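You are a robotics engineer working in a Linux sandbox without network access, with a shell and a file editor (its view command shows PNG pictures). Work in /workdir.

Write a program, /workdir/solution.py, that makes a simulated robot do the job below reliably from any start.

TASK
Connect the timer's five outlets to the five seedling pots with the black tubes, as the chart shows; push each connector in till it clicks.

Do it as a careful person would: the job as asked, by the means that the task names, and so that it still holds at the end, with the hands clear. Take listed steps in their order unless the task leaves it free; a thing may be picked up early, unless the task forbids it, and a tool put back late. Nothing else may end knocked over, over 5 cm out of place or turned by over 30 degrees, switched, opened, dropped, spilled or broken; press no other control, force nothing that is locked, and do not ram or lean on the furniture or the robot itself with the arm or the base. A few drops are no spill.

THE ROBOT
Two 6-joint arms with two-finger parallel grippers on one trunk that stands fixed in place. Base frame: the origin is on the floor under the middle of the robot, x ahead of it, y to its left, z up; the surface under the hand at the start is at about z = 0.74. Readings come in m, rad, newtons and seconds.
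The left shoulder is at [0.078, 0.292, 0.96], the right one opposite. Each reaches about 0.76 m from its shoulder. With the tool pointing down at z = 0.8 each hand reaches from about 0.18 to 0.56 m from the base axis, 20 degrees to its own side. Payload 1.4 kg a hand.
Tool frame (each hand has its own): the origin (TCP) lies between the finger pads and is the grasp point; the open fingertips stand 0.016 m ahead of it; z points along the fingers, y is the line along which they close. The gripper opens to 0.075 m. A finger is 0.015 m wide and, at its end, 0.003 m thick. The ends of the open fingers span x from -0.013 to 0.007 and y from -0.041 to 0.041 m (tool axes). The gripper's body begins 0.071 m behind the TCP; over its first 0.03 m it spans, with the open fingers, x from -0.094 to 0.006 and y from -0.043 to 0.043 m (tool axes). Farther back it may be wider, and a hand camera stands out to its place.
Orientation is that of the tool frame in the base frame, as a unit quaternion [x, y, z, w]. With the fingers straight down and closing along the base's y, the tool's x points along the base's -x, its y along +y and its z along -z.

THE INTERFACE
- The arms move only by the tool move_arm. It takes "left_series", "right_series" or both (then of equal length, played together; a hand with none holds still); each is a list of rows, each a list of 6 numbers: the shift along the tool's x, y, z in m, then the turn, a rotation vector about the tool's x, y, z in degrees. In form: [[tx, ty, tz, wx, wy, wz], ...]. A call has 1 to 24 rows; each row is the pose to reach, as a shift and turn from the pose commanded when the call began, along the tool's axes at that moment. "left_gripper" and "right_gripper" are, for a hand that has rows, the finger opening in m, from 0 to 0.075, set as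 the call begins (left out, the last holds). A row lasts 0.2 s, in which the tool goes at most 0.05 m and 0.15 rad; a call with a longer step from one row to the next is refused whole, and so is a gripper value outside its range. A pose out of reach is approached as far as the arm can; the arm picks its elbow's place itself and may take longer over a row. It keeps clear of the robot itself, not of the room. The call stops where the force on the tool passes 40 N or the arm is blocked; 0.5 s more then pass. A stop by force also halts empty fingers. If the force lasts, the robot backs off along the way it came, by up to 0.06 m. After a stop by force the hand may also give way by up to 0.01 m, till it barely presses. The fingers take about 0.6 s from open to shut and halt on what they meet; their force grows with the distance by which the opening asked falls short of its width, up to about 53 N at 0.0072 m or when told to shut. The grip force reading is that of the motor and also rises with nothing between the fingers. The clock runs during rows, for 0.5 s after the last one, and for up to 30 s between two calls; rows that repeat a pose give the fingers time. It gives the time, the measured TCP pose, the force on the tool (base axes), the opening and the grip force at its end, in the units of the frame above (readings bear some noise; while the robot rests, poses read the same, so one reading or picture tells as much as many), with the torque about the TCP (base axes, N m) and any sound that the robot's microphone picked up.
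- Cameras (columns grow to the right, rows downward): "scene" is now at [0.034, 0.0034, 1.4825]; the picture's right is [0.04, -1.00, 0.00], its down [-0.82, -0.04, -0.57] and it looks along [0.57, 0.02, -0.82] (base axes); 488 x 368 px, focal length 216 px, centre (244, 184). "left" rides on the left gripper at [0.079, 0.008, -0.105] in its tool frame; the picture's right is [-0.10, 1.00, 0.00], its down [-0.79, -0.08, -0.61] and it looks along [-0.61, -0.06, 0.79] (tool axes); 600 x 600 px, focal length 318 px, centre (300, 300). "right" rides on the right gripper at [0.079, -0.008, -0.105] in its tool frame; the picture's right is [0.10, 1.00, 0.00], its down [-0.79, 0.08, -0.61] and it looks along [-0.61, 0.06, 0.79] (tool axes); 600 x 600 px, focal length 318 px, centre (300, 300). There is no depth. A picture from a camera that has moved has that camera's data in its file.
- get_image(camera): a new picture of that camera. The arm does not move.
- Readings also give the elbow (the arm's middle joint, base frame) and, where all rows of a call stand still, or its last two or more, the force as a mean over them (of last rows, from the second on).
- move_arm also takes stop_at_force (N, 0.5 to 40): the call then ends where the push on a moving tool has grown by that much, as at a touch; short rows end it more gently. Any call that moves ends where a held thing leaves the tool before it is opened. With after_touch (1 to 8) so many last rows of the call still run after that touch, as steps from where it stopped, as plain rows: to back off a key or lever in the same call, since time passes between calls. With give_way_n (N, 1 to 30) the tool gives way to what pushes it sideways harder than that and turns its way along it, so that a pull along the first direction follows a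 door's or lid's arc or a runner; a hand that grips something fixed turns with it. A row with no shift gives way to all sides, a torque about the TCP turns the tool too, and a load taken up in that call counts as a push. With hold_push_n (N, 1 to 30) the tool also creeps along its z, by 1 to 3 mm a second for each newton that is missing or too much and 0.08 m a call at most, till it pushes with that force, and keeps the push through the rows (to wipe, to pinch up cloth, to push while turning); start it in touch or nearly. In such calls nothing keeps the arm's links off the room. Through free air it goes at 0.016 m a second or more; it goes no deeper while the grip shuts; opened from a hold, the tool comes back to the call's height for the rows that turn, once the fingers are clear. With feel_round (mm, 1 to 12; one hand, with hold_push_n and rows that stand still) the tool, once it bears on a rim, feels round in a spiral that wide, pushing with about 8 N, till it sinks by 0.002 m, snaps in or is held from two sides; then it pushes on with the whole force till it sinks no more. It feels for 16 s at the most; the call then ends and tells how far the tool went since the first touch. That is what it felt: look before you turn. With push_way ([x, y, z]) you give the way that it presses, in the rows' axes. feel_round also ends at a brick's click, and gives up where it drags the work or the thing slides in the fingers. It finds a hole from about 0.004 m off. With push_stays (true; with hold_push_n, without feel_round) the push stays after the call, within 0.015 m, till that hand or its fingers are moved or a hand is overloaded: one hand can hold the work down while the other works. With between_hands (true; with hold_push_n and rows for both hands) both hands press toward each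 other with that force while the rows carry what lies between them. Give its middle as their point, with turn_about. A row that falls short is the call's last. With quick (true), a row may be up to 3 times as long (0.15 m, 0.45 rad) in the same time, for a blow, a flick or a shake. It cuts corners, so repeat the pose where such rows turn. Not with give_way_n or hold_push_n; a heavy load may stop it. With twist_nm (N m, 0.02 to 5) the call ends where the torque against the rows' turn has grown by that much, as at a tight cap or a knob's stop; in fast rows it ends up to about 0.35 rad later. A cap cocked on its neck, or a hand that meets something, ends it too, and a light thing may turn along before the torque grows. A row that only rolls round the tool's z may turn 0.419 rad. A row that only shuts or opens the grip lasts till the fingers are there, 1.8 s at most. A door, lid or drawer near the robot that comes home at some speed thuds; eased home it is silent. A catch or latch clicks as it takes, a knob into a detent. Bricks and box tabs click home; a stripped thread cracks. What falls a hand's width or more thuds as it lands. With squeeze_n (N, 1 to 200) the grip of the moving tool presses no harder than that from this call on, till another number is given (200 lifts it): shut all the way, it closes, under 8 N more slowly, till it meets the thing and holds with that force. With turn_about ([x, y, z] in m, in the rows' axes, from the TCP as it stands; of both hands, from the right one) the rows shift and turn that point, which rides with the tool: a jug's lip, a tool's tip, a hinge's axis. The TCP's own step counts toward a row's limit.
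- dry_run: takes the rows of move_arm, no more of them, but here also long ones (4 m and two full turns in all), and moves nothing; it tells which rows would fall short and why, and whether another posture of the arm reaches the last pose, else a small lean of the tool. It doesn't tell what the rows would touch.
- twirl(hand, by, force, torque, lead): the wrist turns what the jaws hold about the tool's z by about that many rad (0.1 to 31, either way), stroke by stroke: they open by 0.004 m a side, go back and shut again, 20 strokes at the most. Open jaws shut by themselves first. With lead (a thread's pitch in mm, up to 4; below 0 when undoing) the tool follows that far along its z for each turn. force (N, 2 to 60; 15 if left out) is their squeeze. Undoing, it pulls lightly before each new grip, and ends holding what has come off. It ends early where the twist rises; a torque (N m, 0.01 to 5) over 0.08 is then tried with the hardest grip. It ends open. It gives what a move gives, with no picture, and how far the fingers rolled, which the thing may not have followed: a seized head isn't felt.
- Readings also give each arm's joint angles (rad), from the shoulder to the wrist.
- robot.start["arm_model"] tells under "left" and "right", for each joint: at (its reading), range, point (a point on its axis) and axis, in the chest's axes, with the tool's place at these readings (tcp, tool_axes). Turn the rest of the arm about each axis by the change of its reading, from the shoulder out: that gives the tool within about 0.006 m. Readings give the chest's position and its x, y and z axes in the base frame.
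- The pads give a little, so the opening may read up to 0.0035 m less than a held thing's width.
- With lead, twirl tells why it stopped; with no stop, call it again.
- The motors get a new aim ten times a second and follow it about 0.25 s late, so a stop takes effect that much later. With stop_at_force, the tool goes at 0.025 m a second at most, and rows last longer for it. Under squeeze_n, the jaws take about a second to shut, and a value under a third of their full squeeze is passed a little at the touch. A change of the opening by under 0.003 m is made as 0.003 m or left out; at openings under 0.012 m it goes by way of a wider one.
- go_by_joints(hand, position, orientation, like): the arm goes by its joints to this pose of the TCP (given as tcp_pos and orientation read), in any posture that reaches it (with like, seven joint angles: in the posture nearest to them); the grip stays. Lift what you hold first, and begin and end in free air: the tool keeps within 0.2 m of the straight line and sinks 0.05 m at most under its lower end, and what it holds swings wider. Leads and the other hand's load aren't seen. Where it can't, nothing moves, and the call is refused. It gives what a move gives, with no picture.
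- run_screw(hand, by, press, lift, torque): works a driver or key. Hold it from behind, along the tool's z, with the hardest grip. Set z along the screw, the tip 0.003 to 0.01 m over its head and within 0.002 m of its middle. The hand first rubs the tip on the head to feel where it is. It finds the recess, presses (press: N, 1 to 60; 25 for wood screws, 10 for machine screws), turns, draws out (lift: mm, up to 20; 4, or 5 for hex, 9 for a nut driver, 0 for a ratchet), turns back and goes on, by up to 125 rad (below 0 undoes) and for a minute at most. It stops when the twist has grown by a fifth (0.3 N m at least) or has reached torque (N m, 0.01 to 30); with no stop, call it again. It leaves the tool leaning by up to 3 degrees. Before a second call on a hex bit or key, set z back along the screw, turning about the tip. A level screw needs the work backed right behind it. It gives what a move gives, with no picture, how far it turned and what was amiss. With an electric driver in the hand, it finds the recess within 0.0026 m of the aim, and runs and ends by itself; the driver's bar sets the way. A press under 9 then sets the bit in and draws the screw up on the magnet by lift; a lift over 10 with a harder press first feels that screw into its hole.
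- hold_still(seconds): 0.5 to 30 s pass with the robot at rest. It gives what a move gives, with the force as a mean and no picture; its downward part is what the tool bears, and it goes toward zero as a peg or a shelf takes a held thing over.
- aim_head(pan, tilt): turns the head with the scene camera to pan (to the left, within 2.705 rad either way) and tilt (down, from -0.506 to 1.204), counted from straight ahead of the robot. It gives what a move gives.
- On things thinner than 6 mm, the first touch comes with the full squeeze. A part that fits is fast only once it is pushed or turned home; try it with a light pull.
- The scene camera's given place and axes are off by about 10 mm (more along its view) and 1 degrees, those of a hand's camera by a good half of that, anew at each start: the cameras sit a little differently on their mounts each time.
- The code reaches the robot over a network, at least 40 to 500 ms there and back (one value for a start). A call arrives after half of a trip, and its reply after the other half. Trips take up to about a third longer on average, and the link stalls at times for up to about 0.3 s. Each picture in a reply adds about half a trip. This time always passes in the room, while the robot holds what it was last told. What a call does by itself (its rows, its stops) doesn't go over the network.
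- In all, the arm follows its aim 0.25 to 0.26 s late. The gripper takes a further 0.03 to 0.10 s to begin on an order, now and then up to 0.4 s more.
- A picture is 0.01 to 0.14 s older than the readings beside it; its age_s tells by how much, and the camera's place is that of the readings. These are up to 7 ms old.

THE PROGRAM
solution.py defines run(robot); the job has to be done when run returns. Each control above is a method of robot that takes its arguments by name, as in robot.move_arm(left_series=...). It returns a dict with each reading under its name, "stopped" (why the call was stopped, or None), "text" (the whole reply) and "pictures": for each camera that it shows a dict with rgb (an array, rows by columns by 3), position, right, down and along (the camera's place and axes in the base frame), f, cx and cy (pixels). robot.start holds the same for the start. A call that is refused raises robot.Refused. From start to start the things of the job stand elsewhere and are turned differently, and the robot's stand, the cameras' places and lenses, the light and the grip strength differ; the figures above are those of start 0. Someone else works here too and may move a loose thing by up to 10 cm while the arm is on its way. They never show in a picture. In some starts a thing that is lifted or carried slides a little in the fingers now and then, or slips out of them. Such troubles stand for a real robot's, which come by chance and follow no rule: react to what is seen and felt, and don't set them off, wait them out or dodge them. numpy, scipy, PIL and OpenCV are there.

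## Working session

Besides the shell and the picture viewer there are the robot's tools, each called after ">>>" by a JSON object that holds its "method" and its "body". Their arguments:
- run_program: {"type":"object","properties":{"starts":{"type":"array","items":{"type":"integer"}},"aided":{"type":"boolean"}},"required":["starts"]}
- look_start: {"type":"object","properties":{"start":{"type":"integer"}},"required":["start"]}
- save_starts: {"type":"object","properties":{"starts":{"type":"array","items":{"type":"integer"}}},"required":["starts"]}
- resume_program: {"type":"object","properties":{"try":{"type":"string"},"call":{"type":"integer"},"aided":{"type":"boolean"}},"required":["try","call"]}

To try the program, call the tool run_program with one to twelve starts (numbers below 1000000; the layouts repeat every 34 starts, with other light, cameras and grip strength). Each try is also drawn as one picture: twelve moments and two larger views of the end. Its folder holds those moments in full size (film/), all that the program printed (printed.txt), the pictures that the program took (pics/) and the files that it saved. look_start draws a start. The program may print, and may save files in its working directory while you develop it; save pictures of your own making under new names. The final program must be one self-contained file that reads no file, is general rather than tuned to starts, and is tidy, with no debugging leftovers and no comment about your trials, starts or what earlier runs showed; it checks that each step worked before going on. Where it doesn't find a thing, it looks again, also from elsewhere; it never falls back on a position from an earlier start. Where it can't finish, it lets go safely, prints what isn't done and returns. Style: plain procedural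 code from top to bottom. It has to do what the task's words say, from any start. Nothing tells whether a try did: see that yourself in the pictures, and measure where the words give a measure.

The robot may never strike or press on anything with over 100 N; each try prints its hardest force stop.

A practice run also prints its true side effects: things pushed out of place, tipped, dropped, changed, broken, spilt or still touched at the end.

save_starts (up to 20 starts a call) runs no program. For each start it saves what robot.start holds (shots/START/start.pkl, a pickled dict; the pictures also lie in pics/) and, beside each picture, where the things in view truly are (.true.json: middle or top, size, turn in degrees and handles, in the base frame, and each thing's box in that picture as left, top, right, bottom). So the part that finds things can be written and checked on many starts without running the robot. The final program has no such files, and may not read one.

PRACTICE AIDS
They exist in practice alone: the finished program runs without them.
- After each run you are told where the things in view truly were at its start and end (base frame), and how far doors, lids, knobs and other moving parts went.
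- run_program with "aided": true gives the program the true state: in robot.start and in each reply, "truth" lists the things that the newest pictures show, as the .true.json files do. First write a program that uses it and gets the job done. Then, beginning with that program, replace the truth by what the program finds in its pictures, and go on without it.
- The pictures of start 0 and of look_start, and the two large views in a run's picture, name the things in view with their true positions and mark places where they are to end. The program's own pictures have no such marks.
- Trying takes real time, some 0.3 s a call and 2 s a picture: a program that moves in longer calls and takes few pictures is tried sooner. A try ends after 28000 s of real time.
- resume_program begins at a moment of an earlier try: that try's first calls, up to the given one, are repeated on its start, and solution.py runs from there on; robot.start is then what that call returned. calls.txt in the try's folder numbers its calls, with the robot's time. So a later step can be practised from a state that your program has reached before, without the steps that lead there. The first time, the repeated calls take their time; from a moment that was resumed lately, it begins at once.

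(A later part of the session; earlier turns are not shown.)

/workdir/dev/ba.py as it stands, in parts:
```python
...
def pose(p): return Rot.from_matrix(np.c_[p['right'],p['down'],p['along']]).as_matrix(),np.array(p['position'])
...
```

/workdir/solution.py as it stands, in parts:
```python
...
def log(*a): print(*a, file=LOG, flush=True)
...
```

```bash
mkdir -p /workdir/dev/p; cd /workdir/dev/p; cat > 10_head.py <<'E'
"""Connect the drip timer's five outlets to the seedling pots as the chart shows.

The hand cameras are calibrated on the fingertips and on the board's ten holes. Then, line by line, one end of
a tube is picked up, tugged to see which connector is its other end, and both ends are pushed in till they click.
Lengths are in metres. A yaw of 0 points into the board (the base's +x).
"""
from types import SimpleNamespace

import cv2
import numpy as np
from scipy.optimize import least_squares, linear_sum_assignment
from scipy.spatial.transform import Rotation
import pickle, os, traceback  #D
np.set_printoptions(precision=4, suppress=True, linewidth=220)  #D
LOG = open('log.txt', 'w') if 'runs' in os.getcwd() else None  #D
def note(*a): print(*a, file=LOG, flush=True)  #D
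def mm(v): return (np.asarray(v) * 1000).round(1)  #D

SIDES = ('left', 'right')
OUTWARD = {'left': 1, 'right': -1}
OTHER = {'left': 'right', 'right': 'left'}
FORWARD, LEFT, UP = np.eye(3)

# The board, measured from the hole of outlet 3: outlets 1 to 5, then the pots' sockets from left to right.
HOLES = np.array([[0, 0.0362 * k, 0] for k in (2, 1, 0, -1, -2)]
                 + [[0, y, 0.032] for y in (0.2521, 0.1663, -0.1661, -0.2516, -0.3371)])
TABLE_Z = 0.74
OUTLET_HEIGHT = 0.035

# A connector, along its axis from its middle: rings (station, radius) of the six-sided body and of the nipple.
BODY = ((-0.019, 0.0037), (-0.009, 0.007), (0.011, 0.007), (0.013, 0.0055))
NIPPLE = ((0.013, 0.0025), (0.0205, 0.0025), (0.023, 0.0018))
NOSE = 0.023
LYING_Z = TABLE_Z + 0.006

# The arms: the joints that exist, their stiffness (N m / rad) and how far friction lets them trail (rad).
JOINTS = [0, 1, 3, 4, 5, 6]
STIFFNESS = np.array([80.0, 80.0, 80.0, 10.0, 10.0, 10.0])
TRAIL = np.array([0.005, 0.012, 0.009, 0.009, 0.010, 0.008])
WRIST_HANGS = 3.17  # sum of the pitch joints at which the hand's weight swings through the wrist's backlash
WIDE = 0.075
FINGERTIP = np.array([0.0055, 0.0, 0.0157])  # the lowest corner of the fingers, in the tool frame
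TILT = 36.0

# One arm's part of the calibration, and how uncertain each number is at first.
OFFSETS, BACKLASH, LEAN, SHIFT = slice(0, 6), 6, slice(7, 9), slice(9, 12)
MOUNT_SHIFT, MOUNT_TURN, LOCAL = slice(12, 15), slice(15, 18), slice(18, 24)
ARM_SPREAD = np.repeat([0.04, 0.012, 0.015, 0.006, 0.012, 0.011, 0.0012, 0.003], [6, 1, 2, 3, 3, 3, 3, 3])
BOARD_SPREAD = np.array([0.025, 0.025, 0.002, 0.04])


class GiveUp(Exception):
    """The job cannot be carried on."""


# ---------------------------------------------------------------- geometry

def turn(vector):
    return cv2.Rodrigues(np.asarray(vector, float))[0]


def turn_vector(matrix):
    return Rotation.from_matrix(matrix).as_rotvec()


def wrap(degrees):
    return (degrees + 180) % 360 - 180


def heading(yaw):
    return np.array([np.cos(np.radians(yaw)), np.sin(np.radians(yaw)), 0.0])


def tool_axes(yaw, tilt, lean=0.0):
    """Fingers down, tilted forward along the heading and leaned about it."""
    return Rotation.from_euler('ZXY', [yaw, lean, 180 - tilt], degrees=True).as_matrix()


def on_board(job, points, board=None):
    """Board coordinates to base coordinates."""
    board = job.cal[:4] if board is None else board
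    return np.asarray(points) @ turn(UP * board[3]).T + board[:3]


def from_board(job, points):
    return (np.asarray(points) - job.cal[:3]) @ turn(UP * job.cal[3])


E
cat > 20_arm.py <<'E'
# ---------------------------------------------------------------- arms

def new_arm(start, side):
    model = start['arm_model'][side]
    axes = np.array(model['axis'])[JOINTS]
    first = 4 + len(ARM_SPREAD) * SIDES.index(side)
    return SimpleNamespace(
        side=side, part=slice(first, first + len(ARM_SPREAD)), chest=np.array(start['chest position']),
        axes=axes / np.linalg.norm(axes, axis=1)[:, None], points=np.array(model['point'])[JOINTS],
        zero=np.array(model['at'])[JOINTS], limits=np.array(model['range'])[JOINTS].T, tcp=np.array(model['tcp']),
        tool=Rotation.from_matrix(np.array(model['tool_axes']).T).as_matrix(),
        command=np.array(start[side + '_joint angles'])[JOINTS], lag=np.array([TRAIL, -TRAIL]))


def kinematics(arm, q):
    """Nominal tool position, tool axes and Jacobian."""
    axes, points, rotation, origin = np.zeros((6, 3)), np.zeros((6, 3)), np.eye(3), arm.chest
    for j in range(6):
        axes[j], points[j] = rotation @ arm.axes[j], rotation @ arm.points[j] + origin
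        rotation = rotation @ turn(arm.axes[j] * (q[j] - arm.zero[j]))
        origin = points[j] - rotation @ arm.points[j]
    tcp = rotation @ arm.tcp + origin
    return tcp, rotation @ arm.tool, np.vstack([np.cross(axes, tcp - points).T, axes.T])


def calibrated(arm, cal, q):
    """Where the tool really is when the joints read q."""
    c = cal[arm.part]
    actual = q + c[OFFSETS]
    actual[3] += c[BACKLASH] * np.tanh((WRIST_HANGS - q[1:4].sum()) / 0.05)
    tcp, axes, jacobian = kinematics(arm, actual)
    lean, shoulder = turn([*c[LEAN], 0]), arm.chest + arm.points[0]
    return shoulder + lean @ (tcp - shoulder) + c[SHIFT] + c[LOCAL][:3], turn(c[LOCAL][3:]) @ lean @ axes, jacobian


def joints(job, side):
    return np.array(job.reading[side + '_joint angles'])[JOINTS]


def hand_pose(job, side):
    """The tool's real pose now; the TCP reading is finer than the joint readings."""
    arm, q = job.arms[side], joints(job, side)
    tcp, axes, _ = calibrated(arm, job.cal, q)
    return tcp + job.reading[side + '_tcp_pos'] - kinematics(arm, q)[0], axes


def solve(job, side, position, axes, q=None):
    """Joint readings for a real pose, within the limits and with the position first; also how far they miss it."""
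    arm = job.arms[side]
    low, high = arm.limits + [[0.07], [-0.07]]
    low[2] = 0.45
    if q is None:
        wrist = position - 0.17 * axes[:, 2] - 0.04 * axes[:, 0] - arm.points[0]
        q = np.array([-np.arctan2(wrist[1], wrist[0]), 0.6, 1.7, 0.6, 1.57, 0.0])
    weight = np.repeat([1.0, 0.08], 3)
    for _ in range(40):
        tcp, tool, jacobian = calibrated(arm, job.cal, q)
        error = np.r_[position - tcp, turn_vector(axes @ tool.T)] * weight
        jacobian, free = jacobian * weight[:, None], np.ones(6, bool)
        for _ in range(2):
            step = np.linalg.solve((jacobian * free).T @ (jacobian * free) + 2e-5 * np.eye(6), error @ jacobian * free)
            free &= ~(((q <= low) & (step < 0)) | ((q >= high) & (step > 0)))
        if np.abs(step).max() < 1e-4:
            break
        q = np.clip(q + step * min(1.0, 0.4 / np.abs(step).max()), low, high)
    return q, np.linalg.norm(error)


def play(job, paths, grip=None, speed=0.04):
    """Send commanded joint paths (one for each moving hand) as rows. Returns False if the robot stopped early."""
    poses = {}
    for side, path in paths.items():
        arm = job.arms[side]
        poses[side] = [(arm.command, *kinematics(arm, arm.command)[:2])]
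        for q in path:
            last, tcp, tool = poses[side][-1]
            goal = kinematics(arm, q)
            count = int(max(np.linalg.norm(goal[0] - tcp) / speed, np.linalg.norm(turn_vector(tool.T @ goal[1])) / 0.13,
                            np.abs(q - last).max() / 0.2)) + 1
            poses[side] += [(k, *kinematics(arm, k)[:2]) for k in np.linspace(last, q, count + 1)[1:]]
    length = max(len(series) for series in poses.values())
    job.heard = ''
    for first in range(0, length - 1, 24):
        call = {}
        for side, series in poses.items():
            series = (series + series[-1:] * length)[first:min(first + 25, length)]
            _, origin, frame = series[0]
            call[side + '_series'] = [[*map(float, (tcp - origin) @ frame),
                                       *map(float, np.degrees(turn_vector(frame.T @ tool)))] for _, tcp, tool in series[1:]]
            job.arms[side].command = series[-1][0]
            if grip is not None:
                call[side + '_gripper'] = float(grip)
        job.reading = job.robot.move_arm(**call)
        job.heard += str(job.reading.get('heard', ''))
        odd = [l for l in job.reading['text'].split('\n') if not l.startswith(('left_', 'right_', 'chest', 'head', 'time_s', 'left joints', 'right joints', 'truth', 'stops so far'))]  #D
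        job.calls += 1  #D
        if odd: note('   call', job.calls, 't', job.reading['time_s'], odd)  #D
        if job.reading['stopped'] or 'out of reach' in job.reading['text']:
            for side in paths:
                job.arms[side].command = joints(job, side) - job.arms[side].lag.mean(0)
            return False
    return True


def line_to(job, side, waypoints, speed=0.04):
    """Joint readings along straight lines through real poses, from where the hand is."""
    q, path = joints(job, side), []
    position, axes = hand_pose(job, side)
    for goal, goal_axes in waypoints:
        swing = turn_vector(goal_axes @ axes.T)
        count = int(max(np.linalg.norm(goal - position) / (0.95 * speed), np.linalg.norm(swing) / 0.12)) + 1
        for k in np.arange(1, count + 1) / count:
            q, _ = solve(job, side, position + k * (goal - position), turn(k * swing) @ axes, q)
            path.append(q)
        position, axes = goal, goal_axes
    return path


def lead(job, side, path):
    """Commands that bring the joints to these readings in spite of sag and friction, and the way each joint last goes."""
    arm, q = job.arms[side], joints(job, side)
    lag, way, commands = q - arm.command, np.zeros(6), []
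    lag = np.clip(lag, arm.lag.min(0) - 0.005, arm.lag.max(0) + 0.005)
    for goal in path:
        moves = np.abs(goal - q) > 0.003
        way = np.where(moves, np.sign(goal - q), way)
        lag = np.where(moves, np.where(way > 0, arm.lag[1], arm.lag[0]), lag)
        q = np.where(moves, goal, q)
        commands.append(goal - lag)
    return commands, way


def move(job, routes, grip=None, speed=0.04, free=True, rest=0):
    """Move hands through real poses. In free air the joints' lag is learned from where they come to rest."""
    led = {side: lead(job, side, line_to(job, side, route, speed)) for side, route in routes.items()}
    done = play(job, {side: path + path[-1:] * rest for side, (path, _) in led.items()}, grip, min(0.047, 1.5 * speed))
    for side, (_, way) in led.items() if done and free else ():
        arm = job.arms[side]
        surprise = joints(job, side) - arm.command - np.where(way > 0, arm.lag[1], arm.lag[0])
        arm.lag += np.clip(surprise, -0.015, 0.015) * np.abs(way) * np.array([0.25 - 0.1 * way, 0.25 + 0.1 * way])
        note('   moved', side, 'call', job.calls, 't', job.reading['time_s'], 'err', mm(hand_pose(job, side)[0] - routes[side][-1][0]), 'surprise', mm(surprise).round(0), way.astype(int))  #D
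    return done


def set_grip(job, side, opening):
    play(job, {side: [job.arms[side].command] * 3}, opening)
    return job.reading[side + '_opening']


def transit(job, side, position, axes, height=0.88):
    """Waypoints up to a clear height, across and down to a pose."""
    here, here_axes = hand_pose(job, side)
    if np.linalg.norm((position - here)[:2]) < 0.03:
        return [(position, axes)]
    route = [(np.r_[here[:2], height], here_axes)] if here[2] < height - 0.01 else []
    route += [(np.r_[position[:2], height], axes)] if position[2] < height - 0.01 else []
    return route + [(position, axes)]


def parking(job, side):
    return transit(job, side, np.array([0.27, 0.48 * OUTWARD[side], 1.02]), tool_axes(0, 10), 0.95)


E
cat > 30_cal.py <<'E'
# ---------------------------------------------------------------- pictures and calibration

def project(view, points):
    local = (np.asarray(points) - view.position) @ view.axes
    return local[..., :2] / np.maximum(local[..., 2:], 0.01) * view.f + view.centre


def rectify(view, image, origin, down, across, shape):
    """Resample a picture on a plane: row i and column j lie at origin + i * down + j * across."""
    i, j = np.indices(shape)[..., None]
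    pixels = project(view, origin + i * down + j * across).astype(np.float32)
    return cv2.remap(image, pixels[..., 0], pixels[..., 1], cv2.INTER_LINEAR)


def new_view(picture):
    return SimpleNamespace(
        rgb=np.asarray(picture['rgb'], np.float32), f=picture['f'], centre=np.array([picture['cx'], picture['cy']]) - 0.5,
        position=np.array(picture['position']), axes=np.c_[picture['right'], picture['down'], picture['along']])


def placed(view, cal):
    """A hand camera's view at the pose that this calibration gives it."""
    c = cal[view.arm.part]
    tcp, tool, _ = calibrated(view.arm, cal, view.q)
    return SimpleNamespace(**{**vars(view), 'tcp': tcp + tool @ view.fine, 'tool': tool,
                              'position': tcp + tool @ (view.mount + c[MOUNT_SHIFT]),
                              'axes': tool @ turn(c[MOUNT_TURN]) @ view.mount_axes})


def take_picture(job, side):
    reply = job.robot.get_image(camera=side)
    view = new_view(reply['pictures'][side])
    job.calls += 1  #D
    view.truth = reply.get('truth'); view.call = job.calls; view.opening = job.reading[side + '_opening']  #D
    view.arm, view.q = job.arms[side], joints(job, side)
    tcp, tool, _ = kinematics(view.arm, view.q)
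    view.mount, view.mount_axes = (view.position - tcp) @ tool, tool.T @ view.axes
    view.fine = (job.reading[side + '_tcp_pos'] - tcp) @ tool
    if LOG: pickle.dump((SimpleNamespace(**{**vars(view), 'rgb': view.rgb.astype(np.uint8)}), job.cal, job.cov, {k: v for k, v in job.reading.items() if k not in ('pictures', 'truth', 'text')}), open('view%04d.pkl' % job.calls, 'wb'))  #D
    return view


def slopes(predict, cal, arm):
    value = predict(cal).ravel()
    jacobian = np.zeros((len(value), len(cal)))
    for k in [*range(4), *range(len(cal))[arm.part]]:
        jacobian[:, k] = (predict(cal + 1e-5 * np.eye(len(cal))[k]).ravel() - value) / 1e-5
    return value, jacobian


def absorb(job, arm, predict, measured, noise):
    """Iterated Kalman update of the calibration with measured pixels."""
    cal = job.cal
    for _ in range(3):
        value, jacobian = slopes(predict, cal, arm)
        gain = np.linalg.solve(jacobian @ job.cov @ jacobian.T + noise ** 2 * np.eye(len(value)), jacobian @ job.cov).T
        cal = job.cal + gain @ (np.ravel(measured) - value + jacobian @ (cal - job.cal))
    cov = job.cov - gain @ jacobian @ job.cov
    job.cal, job.cov = cal, (cov + cov.T) / 2
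    note('   absorbed', len(value) // 2, 'points, rms px', np.sqrt(np.mean((predict(cal).ravel() - np.ravel(measured)) ** 2)).round(2), 'local', mm(cal[arm.part][LOCAL]))  #D


def find_dots(job, view):
    """Pixels of dark dots in a light surround, of the holes' size, on the plane of the board's face."""
    step = 0.0005
    origin = on_board(job, [0, 0.36, 0.1])
    down, across = -UP * step, (on_board(job, -LEFT) - on_board(job, 0 * LEFT)) * step
    face = cv2.GaussianBlur(rectify(view, view.rgb[..., 0] + view.rgb[..., 2], origin, down, across, (340, 1620)), (0, 0), 1.2)
    i, j = np.indices((25, 25)) - 12
    radius = np.hypot(i, j)
    ring = cv2.erode(face, (np.abs(radius - 11) < 0.8).astype(np.uint8))
    core = cv2.filter2D(face, -1, (radius < 4) / np.sum(radius < 4))
    contrast = (ring - core) / (ring + core + 20)
    dots = []
    for row, column in np.argwhere((contrast > 0.07) & (contrast == cv2.dilate(contrast, np.ones((15, 15))))):
        spot = np.array([column, row], float)
        for _ in range(4):
            patch = cv2.getRectSubPix(face, (25, 25), tuple(spot))
            weight = np.clip(0.8 * ring[row, column] + 0.2 * core[row, column] - patch, 0, None) * (radius < 10.5) + 1e-9
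            spot += np.array([np.sum(weight * j), np.sum(weight * i)]) / weight.sum()
        dots.append(project(view, origin + spot[1] * down + spot[0] * across))
    return np.array(dots).reshape(-1, 2)


def match_dots(expected, spread, dots, candidates):
    """The likeliest pairing of holes with dots: each single pair is tried and extended greedily."""
    def likelihoods(mean, cov, pairs):
        scores = np.full((len(HOLES), len(dots)), -np.inf)
        for h in set(candidates) - set(pairs):
            block = cov[2 * h:2 * h + 2, 2 * h:2 * h + 2]
            miss = dots - mean[2 * h:2 * h + 2]
            distance = np.sum(miss @ np.linalg.inv(block) * miss, axis=1)
            scores[h] = np.where(distance < 20, 8 - 0.5 * distance - 0.5 * np.log(np.linalg.det(block)), -np.inf)
        scores[:, list(pairs.values())] = -np.inf
        return scores

    best, best_total = {}, 3.0
    for h, d in np.argwhere(np.isfinite(likelihoods(expected, spread, {}))):
        mean, cov, pairs, total = expected, spread, {}, 0.0
        scores = likelihoods(mean, cov, pairs)
        while not pairs or scores[h, d] > 0:
            total, pairs[h], rows = total + scores[h, d], d, slice(2 * h, 2 * h + 2)
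            gain = cov[:, rows] @ np.linalg.inv(cov[rows, rows])
            mean, cov = mean + gain @ (dots[d] - mean[rows]), cov - gain @ cov[rows]
            scores = likelihoods(mean, cov, pairs)
            h, d = np.unravel_index(scores.argmax(), scores.shape)
        if total > best_total:
            best, best_total = pairs, total
    return best


def register(job, view):
    """Refine the calibration on the free holes that a picture shows. Returns the placed view, with their pixels."""
    local = np.arange(len(job.cal))[view.arm.part][LOCAL]
    job.cal, job.cov = job.cal.copy(), job.cov.copy()
    job.cal[local], job.cov[local], job.cov[:, local] = 0, 0, 0
    job.cov[local, local] = ARM_SPREAD[LOCAL] ** 2 * (9 if abs(view.q[1:4].sum() - WRIST_HANGS) < 0.12 else 1)

    def predict(cal):
        return project(placed(view, cal), on_board(job, HOLES, cal[:4]))

    expected, jacobian = slopes(predict, job.cal, view.arm)
    candidates = [h for h in range(len(HOLES)) if h not in job.plugged and np.abs(expected[2 * h:2 * h + 2] - 300).max() < 380]
    dots = find_dots(job, placed(view, job.cal))
    pairs = match_dots(expected, jacobian @ job.cov @ jacobian.T + np.eye(len(expected)), dots, candidates)
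    note('   holes', view.arm.side, 'call', view.call, sorted(map(int, pairs)), 'of', len(dots), 'dots')  #D
    if pairs:
        absorb(job, view.arm, lambda cal: predict(cal)[list(pairs)], dots[list(pairs.values())], 0.4)
    view = placed(view, job.cal)
    view.holes = {h: dots[d] for h, d in pairs.items()}
    return view


def find_fingertips(views):
    """Pixels of the two open fingertips: the gripper is what stays dark in all of a hand's pictures."""
    light = np.max([cv2.GaussianBlur(view.rgb.max(2), (0, 0), 0.6) for view in views], axis=0)
    level = 0.5 * (np.median(light[480:580, 240:360]) + np.percentile(light[160:300, 130:470], 30))
    dark = cv2.resize(light, None, fx=4, fy=4, interpolation=cv2.INTER_CUBIC) < level
    labels = cv2.connectedComponents(cv2.morphologyEx(dark.astype(np.uint8), cv2.MORPH_OPEN, np.ones((7, 7))))[1]
    gripper = labels == np.bincount(labels[1900:2300, 960:1440].ravel())[1:].argmax() + 1
    tips = []
    for columns in (slice(0, 1200), slice(1200, 2400)):
        rows, across = np.nonzero(gripper[:, columns])
        end = rows < rows.min() + 10
        tips.append([(across[end].mean() + columns.start + 0.5) / 4 - 0.5, rows.min() / 4 - 0.5])
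    return np.array(tips)


def calibrate_mount(job, views):
    tips = FINGERTIP + np.outer([-0.5, 0.5], LEFT) * (job.reading[views[0].arm.side + '_opening'] + 0.0032)

    def predict(cal):
        view = placed(views[-1], cal)
        return project(view, view.tcp + tips @ view.tool.T)

    found = find_fingertips(views)
    note('   tips', found.ravel(), predict(job.cal).ravel())  #D
    if np.abs(found - predict(job.cal)).max() > 110 or abs(np.diff(found - predict(job.cal), axis=0)[0, 1]) > 8:
        return False
    absorb(job, views[0].arm, predict, found, 0.5)
    return True


def find_board(job):
    """The rough place of outlet 3, from the green timer in the head camera's picture."""
    for pan, tilt in ((0.0, 0.95), (0.4, 0.85), (-0.4, 0.85), (0.0, 0.7)):
        job.reading = job.robot.aim_head(pan=pan, tilt=tilt)
        view = new_view(job.robot.get_image(camera='scene')['pictures']['scene'])
        job.calls += 2  #D
        origin, step = np.array([0.85, 0.6, TABLE_Z + 0.06]), 0.004
        top = rectify(view, view.rgb, origin, -FORWARD * step, -LEFT * step, (160, 300))
        green = np.clip(((top[..., 1] - top[..., [0, 2]].max(2)) / (top.sum(2) + 30) - 0.04) / 0.05, 0, 1)
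        score = cv2.blur(green, (48, 22)) - 1.3 * (cv2.blur(green, (72, 36)) - 0.407 * cv2.blur(green, (48, 22)))
        row, column = np.unravel_index(score.argmax(), score.shape)
        note('board score', score.max(), origin[0] - row * step - 0.02, origin[1] - column * step)  #D
        if score.max() > 0.4:
            return np.array([origin[0] - row * step - 0.02, origin[1] - column * step, TABLE_Z + OUTLET_HEIGHT, 0.0])
    raise GiveUp('the timer was not found')


E
cat > ../build.py <<'E'
import sys,glob,re
def source(final=False,extra=None):
    parts=sorted(glob.glob('/workdir/dev/p/[0-9]*.py'))
    s=''.join(open(p).read() for p in parts)
    if final: s=''.join(l for l in s.splitlines(True) if not l.rstrip().endswith('#D'))
    if extra: s+='\n\n'+open(extra).read()
    return s
def load():
    import types
    m=types.ModuleType('sol'); exec(compile(source(),'sol','exec'),m.__dict__); return m
if __name__=='__main__':
    a=sys.argv[1:]
    s=source('final' in a,next((x for x in a if x.endswith('.py')),None)); compile(s,'solution.py','exec')
    open('/workdir/solution.py','w').write(s); print(len(s.splitlines()),'lines')
E
cd /workdir; cat > tmp/t4.py <<'E'
import sys; sys.path.insert(0,'/workdir/dev'); import build, pickle, numpy as np, time
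S=build.load(); from types import SimpleNamespace as NS
for st in (0,34):
    start=pickle.load(open(f'shots/{st}/start.pkl','rb')); o=pickle.load(open(f'runs/005_start{st}/out.pkl','rb'))
    class Rb:
        def get_image(s,camera): return {'pictures':{camera:s.p}}
        def aim_head(s,**k): return {}
    job=NS(robot=Rb(),arms={s:S.new_arm(start,s) for s in S.SIDES},plugged=set(),calls=0)
    job.robot.p=o[0][1]; b=S.find_board(job)
    job.cal=np.r_[b,np.zeros(48)]; job.cov=np.diag(np.r_[S.BOARD_SPREAD,S.ARM_SPREAD,S.ARM_SPREAD]**2)
    for side in S.SIDES:
        V=[]
        for cam,p,r,t in o[1:]:
            if cam==side: job.robot.p=p; job.reading=r; V.append((S.take_picture(job,side),r))
        op=[v for v,r in V if r[side+'_opening']>.07]; job.reading=[r for v,r in V if r[side+'_opening']>.07][0]
        print(len(op),S.calibrate_mount(job,op[:5]))
        t=time.time()
        for v,r in V[::(1 if st else 3)]: S.register(job,v)
        print(time.time()-t,job.cal[:4],S.mm(job.cal[job.arms[side].part]))
E
python3 tmp/t4.py | cut -c1-200 | sed -e ':a;N;$!ba;s/dots\n *absorbed/|/g'
```

```text
board score 0.62686366 0.53 0.07999999999999996
   tips [201.2496 284.5    370.9634 271.75  ] [212.6181 270.2601 388.6773 255.8594]
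   absorbed 2 points, rms px 0.03 local [-0.  0.  0.  0. -0. -0.]
18 True
   holes left call 3 [0, 1, 2, 3, 5] of 11 | 5 points, rms px 0.08 local [ 0.  -0.   0.  -0.   0.1 -0. ]
   holes left call 6 [0, 1, 2, 3, 4, 6, 7, 8] of 17 | 8 points, rms px 0.05 local [ 0.2 -0.2 -0.2  1.2 -0.1 -1.4]
   holes left call 9 [0, 1, 2, 3, 4, 6, 7] of 12 | 7 points, rms px 0.05 local [-0.5 -0.8 -1.1  0.9  0.5 -1.3]
   holes left call 12 [0, 1, 5, 6] of 6 | 4 points, rms px 0.07 local [-0.1 -0.6 -0.9  0.2  0.5  0. ]
   holes left call 15 [0, 1, 2, 3, 4, 6] of 10 | 6 points, rms px 0.1 local [ 0.3  0.2  0.5 -0.9 -0.5  0.9]
   holes left call 18 [1, 2, 3, 4, 7, 9] of 8 | 6 points, rms px 0.07 local [-0.2 -0.6 -0.2  3.1 -0.1 -2.6]
   holes left call 21 [0, 1, 2, 3, 4, 5, 6, 7, 8] of 16 | 9 points, rms px 0.09 local [ 0.1  0.2 -0.3  1.5 -0.1  0.9]
   holes left call 24 [0, 6] of 4 | 2 points, rms px 0.12 local [ 0.   0.5 -0.2 -0.7  0.1  0.7]
0.7662737369537354 [0.4966 0.0927 0.7752 0.0079] [-10.   31.6  -3.4  46.5 -13.3 -37.    5.2   1.1 -27.6   1.9  -0.7  -1.6   6.9   6.8  -0.4  -1.9   4.6  -4.1   0.    0.5  -0.2  -0.7   0.1   0.7]
   tips [214.0037 253.75   366.7026 267.    ] [213.6975 264.0291 390.5334 279.745 ]
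   absorbed 2 points, rms px 0.04 local [ 0.  0.  0. -0.  0. -0.]
18 True
   holes right call 26 [4, 7, 8, 9] of 10 | 4 points, rms px 0.07 local [ 0.  -0.1 -0.1  0.2 -0.   0. ]
   holes right call 29 [0, 1, 2, 3, 4, 6, 7, 8] of 11 | 8 points, rms px 0.07 local [-0.2 -0.4 -0.  -0.4 -0.3  0.3]
   holes right call 32 [0, 1, 2, 3, 4, 8, 9] of 15 | 7 points, rms px 0.08 local [ 1.6 -0.6  0.8  0.2 -0.7  1.2]
   holes right call 35 [8, 9] of 10 | 2 points, rms px 0.2 local [ 1.2  0.5  0.8 -0.4 -0.6 -1.2]
   holes right call 38 [4, 7, 8, 9] of 6 | 4 points, rms px 0.14 local [ 2.5 -0.8  2.   1.7 -0.8 -0.5]
   holes right call 41 [0, 1, 2, 3, 4, 5, 6, 7] of 10 | 8 points, rms px 0.12 local [ 0.8  4.  -0.6 -0.3 -0.8  2. ]
   holes right call 44 [0, 1, 2, 3, 4, 7, 8, 9] of 16 | 8 points, rms px 0.11 local [ 0.4  3.9 -0.   0.  -0.4 -0.9]
   holes right call 47 [] of 2 dots
0.6583278179168701 [0.4942 0.0931 0.7763 0.0011] [-12.   34.9 -15.9  17.3 -16.    9.5   1.4   1.1 -18.6   1.2  -3.2 -11.2   5.8   4.4 -21.7  -7.    8.4   1.3   0.    0.    0.    0.    0.    0. ]
board score 0.6224507 0.514 0.09599999999999997
   tips [202.3009 263.     378.2437 247.75  ] [213.679  271.3269 390.2689 256.122 ]
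   absorbed 2 points, rms px 0.01 local [ 0.  0.  0. -0. -0. -0.]
18 True
   holes left call 3 [0, 1, 2, 3, 5] of 12 | 5 points, rms px 0.06 local [ 0.   0.   0.  -0.1  0.1 -0.1]
   holes left call 4 [1, 2, 3, 4, 6] of 11 | 5 points, rms px 0.05 local [ 0.4 -0.1 -0.3  1.5  0.  -0.4]
   holes left call 5 [0, 1, 2, 3, 4, 5, 7] of 10 | 7 points, rms px 0.04 local [ 0.4 -0.1 -0.2  1.5 -0.2 -1.2]
   holes left call 6 [0, 1, 2, 3, 4, 6, 7, 8] of 11 | 8 points, rms px 0.03 local [ 0.2  0.2  0.   1.2 -0.1 -0.9]
   holes left call 7 [0, 1, 2, 3, 4, 8, 9] of 9 | 7 points, rms px 0.03 local [-0.1  0.3 -0.1  1.1 -0.  -1.1]
   holes left call 8 [0, 1, 2, 3, 4, 7, 8] of 12 | 7 points, rms px 0.08 local [-0.1 -0.2 -1.3  0.6  0.7 -0.1]
   holes left call 9 [0, 1, 2, 3, 4, 6, 7] of 12 | 7 points, rms px 0.07 local [-0.6 -1.2 -1.2 -0.4  0.5 -1.6]
   holes left call 10 [1, 2, 3, 4, 5, 6] of 11 | 6 points, rms px 0.04 local [-0.5 -1.  -1.1 -1.   0.7 -0.8]
   holes left call 11 [0, 1, 2, 3, 5, 6] of 7 | 6 points, rms px 0.1 local [-0.3 -0.6 -1.  -0.6  0.6  0. ]
   holes left call 12 [0, 1, 5, 6] of 5 | 4 points, rms px 0.09 local [-0.1  0.1 -0.7 -0.3  0.4  0.3]
   holes left call 13 [5, 6] of 5 | 2 points, rms px 0.04 local [ 0.7  1.   0.  -0.2 -0.1  0.8]
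   holes left call 14 [0, 1, 2, 5, 6] of 6 | 5 points, rms px 0.19 local [-0.   0.1  0.5 -1.9 -0.2  1.6]
   holes left call 15 [0, 1, 2, 3, 4, 6] of 9 | 6 points, rms px 0.08 local [ 0.2  0.1  0.8 -1.5 -0.6  1. ]
   holes left call 16 [0, 1, 2, 3, 4] of 9 | 5 points, rms px 0.04 local [ 0.2  0.2  0.6 -0.1 -0.2  0.1]
   holes left call 17 [0, 1, 2, 3, 4, 7] of 8 | 6 points, rms px 0.06 local [ 0.3 -0.1  0.3  0.3 -0.4 -0.9]
   holes left call 18 [1, 2, 3, 4, 7] of 8 | 5 points, rms px 0.13 local [-1.2 -0.8 -0.5  3.4  0.2 -3.7]
   holes left call 19 [0, 1, 2, 3, 4, 8, 9] of 8 | 7 points, rms px 0.07 local [-0.7 -0.4 -0.5  3.4  0.4 -1.8]
   holes left call 20 [0, 1, 2, 4, 6, 7, 8, 9] of 12 | 8 points, rms px 0.07 local [-0.4 -0.5  0.1  2.9  0.1 -0.9]
   holes left call 21 [0, 2, 3, 4, 5, 6, 7, 8] of 14 | 8 points, rms px 0.08 local [-0.1 -0.4 -0.1  1.8  0.3  0.2]
   holes left call 22 [0, 1, 2, 3, 4, 5, 6, 7] of 13 | 8 points, rms px 0.12 local [ 0.4  0.1  0.4  0.7 -0.1  0.1]
   holes left call 23 [0, 1, 2, 3, 5, 6] of 10 | 6 points, rms px 0.05 local [ 0.5 -0.6  0.1 -1.5 -0.5  0.1]
   holes left call 24 [0] of 3 | 1 points, rms px 0.01 local [-0.  -0.1 -0.1 -0.   0.1 -0.1]
   holes left call 25 [0, 5] of 5 | 2 points, rms px 0.01 local [ 0.1 -1.4 -0.9 -1.8  0.2  0.5]
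2.1682069301605225 [0.497  0.0952 0.7753 0.0093] [-14.4  31.1  -8.   53.4 -12.1 -37.5   4.5   1.7 -28.6   1.    0.   -3.1  -3.5   5.3  -2.9   3.    2.5   1.    0.1  -1.4  -0.9  -1.8   0.2   0.5]
   tips [203.41   257.     412.3488 272.5   ] [210.2405 251.8743 385.4518 265.8525]
   absorbed 2 points, rms px 0.03 local [ 0.  0. -0. -0. -0. -0.]
18 True
   holes right call 26 [7, 9] of 5 | 2 points, rms px 0.01 local [-0.   0.   0.   0.1  0.  -0.1]
   holes right call 27 [2, 3, 4, 8] of 5 | 4 points, rms px 0.03 local [-0.1  0.1 -0.2 -0.6  0.2  0.4]
   holes right call 28 [0, 1, 2, 3, 4, 7, 9] of 10 | 7 points, rms px 0.05 local [ 0.1 -0.  -0.2 -1.   0.   0.4]
   holes right call 29 [0, 1, 2, 3, 4, 7, 8] of 9 | 7 points, rms px 0.12 local [ 0.   0.3 -0.2 -0.6  0.1  1.1]
   holes right call 30 [0, 1, 2, 3, 4, 6, 7, 8] of 9 | 8 points, rms px 0.04 local [ 0.1  0.3 -0.3 -0.7 -0.1 -0.1]
   holes right call 31 [0, 1, 2, 7] of 9 | 4 points, rms px 0.05 local [-0.7  0.3 -1.6 -0.7  1.   0.3]
   holes right call 32 [1, 2, 3, 4, 8] of 7 | 5 points, rms px 0.04 local [-1.1  1.3 -0.7  0.1  0.8  1.7]
   holes right call 33 [3, 4, 7, 9] of 8 | 4 points, rms px 0.07 local [-0.6  0.6 -0.5  0.9  0.6  1.6]
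   holes right call 34 [7, 8] of 9 | 2 points, rms px 0.06 local [-0.3  0.4 -0.8 -0.2  0.5  0.1]
   holes right call 35 [8, 9] of 8 | 2 points, rms px 0.06 local [ 0.2 -0.1 -0.5 -0.1  0.3 -0.5]
   holes right call 36 [9] of 6 | 1 points, rms px 0.04 local [ 0.6 -0.8  0.3  0.  -0.2 -0.5]
   holes right call 37 [8, 9] of 7 | 2 points, rms px 0.04 local [-0.5 -0.1  0.3  0.2 -0.   0.1]
   holes right call 38 [7, 8, 9] of 6 | 3 points, rms px 0.07 local [-0.1  0.   0.5  1.1 -0.1  0.4]
   holes right call 39 [2, 3, 4, 7, 8] of 9 | 5 points, rms px 0.12 local [-0.2 -0.1  0.3  1.  -0.1  0.3]
   holes right call 40 [0, 1, 2, 3, 4, 7] of 8 | 6 points, rms px 0.07 local [-0.   0.2  0.1 -0.5 -0.2  0.2]
   holes right call 41 [1, 2, 3, 4, 5, 6, 7] of 12 | 7 points, rms px 0.1 local [-1.4  1.3 -0.5 -5.2  0.7  1.4]
   holes right call 42 [0, 1, 2, 3, 4, 6, 7, 8] of 16 | 8 points, rms px 0.07 local [-0.4  0.1 -0.2 -2.9  0.3  0.3]
   holes right call 43 [0, 1, 2, 3, 4, 7, 8, 9] of 21 | 8 points, rms px 0.05 local [-0.  -0.  -0.2 -1.1  0.1  0.2]
   holes right call 44 [0, 1, 2, 3, 4, 8, 9] of 15 | 7 points, rms px 0.05 local [ 0.3 -0.4 -0.3 -0.4 -0.  -0.6]
   holes right call 45 [3, 4, 7, 8, 9] of 7 | 5 points, rms px 0.05 local [ 0.4 -0.2 -0.1  0.3 -0.1 -0.6]
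   holes right call 46 [8, 9] of 6 | 2 points, rms px 0.12 local [ 0.4  0.2  0.4  1.  -0.5 -0.7]
   holes right call 47 [9] of 2 | 1 points, rms px 0.0 local [ 0.3  0.7 -0.4  0.3  0.3  0.7]
   holes right call 48 [] of 1 dots
2.037569761276245 [0.4968 0.0965 0.7751 0.0118] [  2.1  20.3   4.9   5.5 -17.4  25.    3.5  -3.1 -18.7   0.6  -0.3   2.6 -10.5  -3.1  21.1  -3.9   1.    2.6   0.    0.    0.    0.    0.    0. ]
```

```bash
cd /workdir/dev/p; cat > 60_setup.py <<'E'
# ---------------------------------------------------------------- getting to know the place

def look_from(job, side, place, yaw, tilt):
    """Take a picture with the hand at a place given as (x, y from outlet 3, height over the floor)."""
    position = np.r_[on_board(job, [place[0], place[1], 0])[:2], place[2]]
    move(job, {side: transit(job, side, position, tool_axes(yaw, tilt), 0.0)}, WIDE, rest=1)
    return register(job, take_picture(job, side))


def calibrate_hand(job, side):
    """Look at the board from several sides. Returns the views."""
    out, views = OUTWARD[side], []
    for shift in (0.0, -0.03, 0.02):
        for x, y, z, yaw, tilt in ((-0.16, 0.13, 0.92, 0, 25), (-0.12, 0.0, 0.87, -10, 36),
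                                   (-0.12, 0.14, 0.87, 35, 30), (-0.11, 0.25, 0.86, -15, 36)):
            views.append(look_from(job, side, (x + shift, (y + shift) * out, z - shift), yaw * out, tilt))
        if sum(len(view.holes) >= 3 for view in views) >= 3 and calibrate_mount(job, views):
            return views
    raise GiveUp('the %s camera could not be calibrated on the board' % side)


def overhead(job, side):
    position = on_board(job, [-0.23, 0.24 * OUTWARD[side], 0])
    return transit(job, side, np.array([max(position[0], 0.23), position[1], 1.02]), tool_axes(0, 8), 0.92)


def new_job(robot):
    return SimpleNamespace(
        robot=robot, reading=robot.start, heard='', arms={side: new_arm(robot.start, side) for side in SIDES},
        calls=0,  #D
        cal=np.zeros(4 + 2 * len(ARM_SPREAD)), cov=np.diag(np.r_[BOARD_SPREAD, ARM_SPREAD, ARM_SPREAD] ** 2),
        plugged=set())


E
cat > ../x_collect.py <<'E'
def run(robot):
    job = new_job(robot)
    move(job, {side: parking(job, side) for side in SIDES}, WIDE)
    job.cal[:4] = find_board(job)
    keep = {}
    for side in SIDES:
        keep[side] = calibrate_hand(job, side)
        keep['chart' + side] = look_from(job, side, (-0.08, 0.08 * OUTWARD[side], 1.04), -10 * OUTWARD[side], 55)
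        move(job, {side: parking(job, side)})
    move(job, {side: overhead(job, side) for side in SIDES}, rest=1)
    keep['top'] = [register(job, take_picture(job, side)) for side in SIDES]
    for v in keep['left'] + keep['right'] + keep['top'] + [keep['chartleft'], keep['chartright']]: v.rgb = v.rgb.astype(np.uint8)
    pickle.dump((keep, job.cal, job.cov), open('keep.pkl', 'wb'))
    note('END', job.cal[:4], mm(job.cal[4:22]), mm(job.cal[28:46]), mm(job.arms['left'].lag), mm(job.arms['right'].lag))
E
cd /workdir; python3 dev/build.py dev/x_collect.py
```

```text
481 lines
```

>>> {"method": "run_program", "body": {"starts": [10,33], "aided": true}}

```text
start 10: the program ran to its end; ended at 62 s after 44 calls; force stops 0; side effects: none; picture: runs/014_start10/film.png
truly, at the start (base frame, m): drip tube middle [0.222, -0.113, 0.743]; tube connector middle [0.218, 0.141, 0.746], turned 1.0 degrees; tube connector middle [0.225, -0.367, 0.746], turned -179.0 degrees; drip tube middle [0.376, 0.01, 0.743]; tube connector middle [0.341, 0.261, 0.746], turned 9.0 degrees; tube connector middle [0.402, -0.243, 0.746], turned -175.0 degrees; drip tube middle [0.283, -0.133, 0.743]; tube connector middle [0.26, 0.12, 0.746], turned 5.0 degrees; tube connector middle [0.306, -0.386, 0.746], turned -175.0 degrees; drip tube middle [0.356, -0.054, 0.743]; tube connector middle [0.341, 0.2, 0.746], turned 3.0 degrees; tube connector middle [0.371, -0.307, 0.746], turned -177.0 degrees; drip tube middle [0.41, -0.09, 0.743]; tube connector middle [0.392, 0.164, 0.746], turned 4.0 degrees; tube connector middle [0.428, -0.343, 0.746], turned -176.0 degrees; brown sampler box lid flap middle [0.395, 0.463, 0.741], turned to 0.0 degrees (shut 90.0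, open 0.0)
truly, at the end (base frame, m): drip tube middle [0.222, -0.113, 0.743]; tube connector middle [0.218, 0.141, 0.746], turned 1.0 degrees; tube connector middle [0.225, -0.367, 0.746], turned -179.0 degrees; drip tube middle [0.376, 0.01, 0.743]; tube connector middle [0.341, 0.261, 0.746], turned 9.0 degrees; tube connector middle [0.402, -0.243, 0.746], turned -175.0 degrees; drip tube middle [0.283, -0.133, 0.743]; tube connector middle [0.26, 0.12, 0.746], turned 5.0 degrees; tube connector middle [0.306, -0.386, 0.746], turned -175.0 degrees; drip tube middle [0.356, -0.054, 0.743]; tube connector middle [0.341, 0.2, 0.746], turned 3.0 degrees; tube connector middle [0.371, -0.307, 0.746], turned -177.0 degrees; drip tube middle [0.41, -0.09, 0.743]; tube connector middle [0.392, 0.164, 0.746], turned 4.0 degrees; tube connector middle [0.428, -0.343, 0.746], turned -176.0 degrees; brown sampler box lid flap middle [0.395, 0.463, 0.741], turned to 0.0 degrees (shut 90.0, open 0.0)
truly, parts that move: brown sampler box lid flap turns from 90 (shut) to 0 (open) degrees: 0 at the start, 0 to 0 on the way, 0 at the end; brown sampler box right lid wing turns from 90 (shut) to 0 (open) degrees: 0 at the start, 0 to 0 on the way, 0 at the end

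start 33: the program ran to its end; ended at 63 s after 44 calls; force stops 0; side effects: none; picture: runs/014_start33/film.png
truly, at the start (base frame, m): drip tube middle [0.344, 0.042, 0.743]; tube connector middle [0.344, 0.296, 0.746], turned 0.0 degrees; tube connector middle [0.345, -0.212, 0.746], turned -180.0 degrees; drip tube middle [0.509, 0.196, 0.776]; tube connector middle [0.499, 0.423, 0.746], turned -18.0 degrees; tube connector middle [0.657, 0.029, 0.81], turned -52.0 degrees; drip tube middle [0.444, 0.011, 0.743]; tube connector middle [0.434, 0.265, 0.746], turned 3.0 degrees; tube connector middle [0.454, -0.242, 0.746], turned -176.0 degrees; drip tube middle [0.423, 0.103, 0.744]; tube connector middle [0.4, 0.356, 0.746], turned 6.0 degrees; tube connector middle [0.428, -0.15, 0.747], turned 173.0 degrees; drip tube middle [0.495, 0.074, 0.743]; tube connector middle [0.498, 0.328, 0.746], turned -3.0 degrees; tube connector middle [0.498, -0.18, 0.746], turned -179.0 degrees
truly, at the end (base frame, m): drip tube middle [0.344, 0.042, 0.743]; tube connector middle [0.344, 0.296, 0.746], turned 0.0 degrees; tube connector middle [0.345, -0.212, 0.746], turned -180.0 degrees; drip tube middle [0.509, 0.196, 0.776]; tube connector middle [0.499, 0.423, 0.746], turned -18.0 degrees; tube connector middle [0.657, 0.029, 0.81], turned -52.0 degrees; drip tube middle [0.444, 0.011, 0.743]; tube connector middle [0.434, 0.265, 0.746], turned 3.0 degrees; tube connector middle [0.454, -0.242, 0.746], turned -176.0 degrees; drip tube middle [0.423, 0.103, 0.744]; tube connector middle [0.4, 0.356, 0.746], turned 6.0 degrees; tube connector middle [0.428, -0.15, 0.747], turned 173.0 degrees; drip tube middle [0.495, 0.074, 0.743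]; tube connector middle [0.498, 0.328, 0.746], turned -3.0 degrees; tube connector middle [0.498, -0.18, 0.746], turned -179.0 degrees; brown sampler box lid flap middle [0.495, 0.663, 0.741], turned to 0.0 degrees (shut 90.0, open 0.0)
truly, parts that move: brown sampler box lid flap turns from 90 (shut) to 0 (open) degrees: 0 at the start, 0 to 0 on the way, 0 at the end; brown sampler box right lid wing turns from 90 (shut) to 0 (open) degrees: 0 at the start, 0 to 0 on the way, 0 at the end
```

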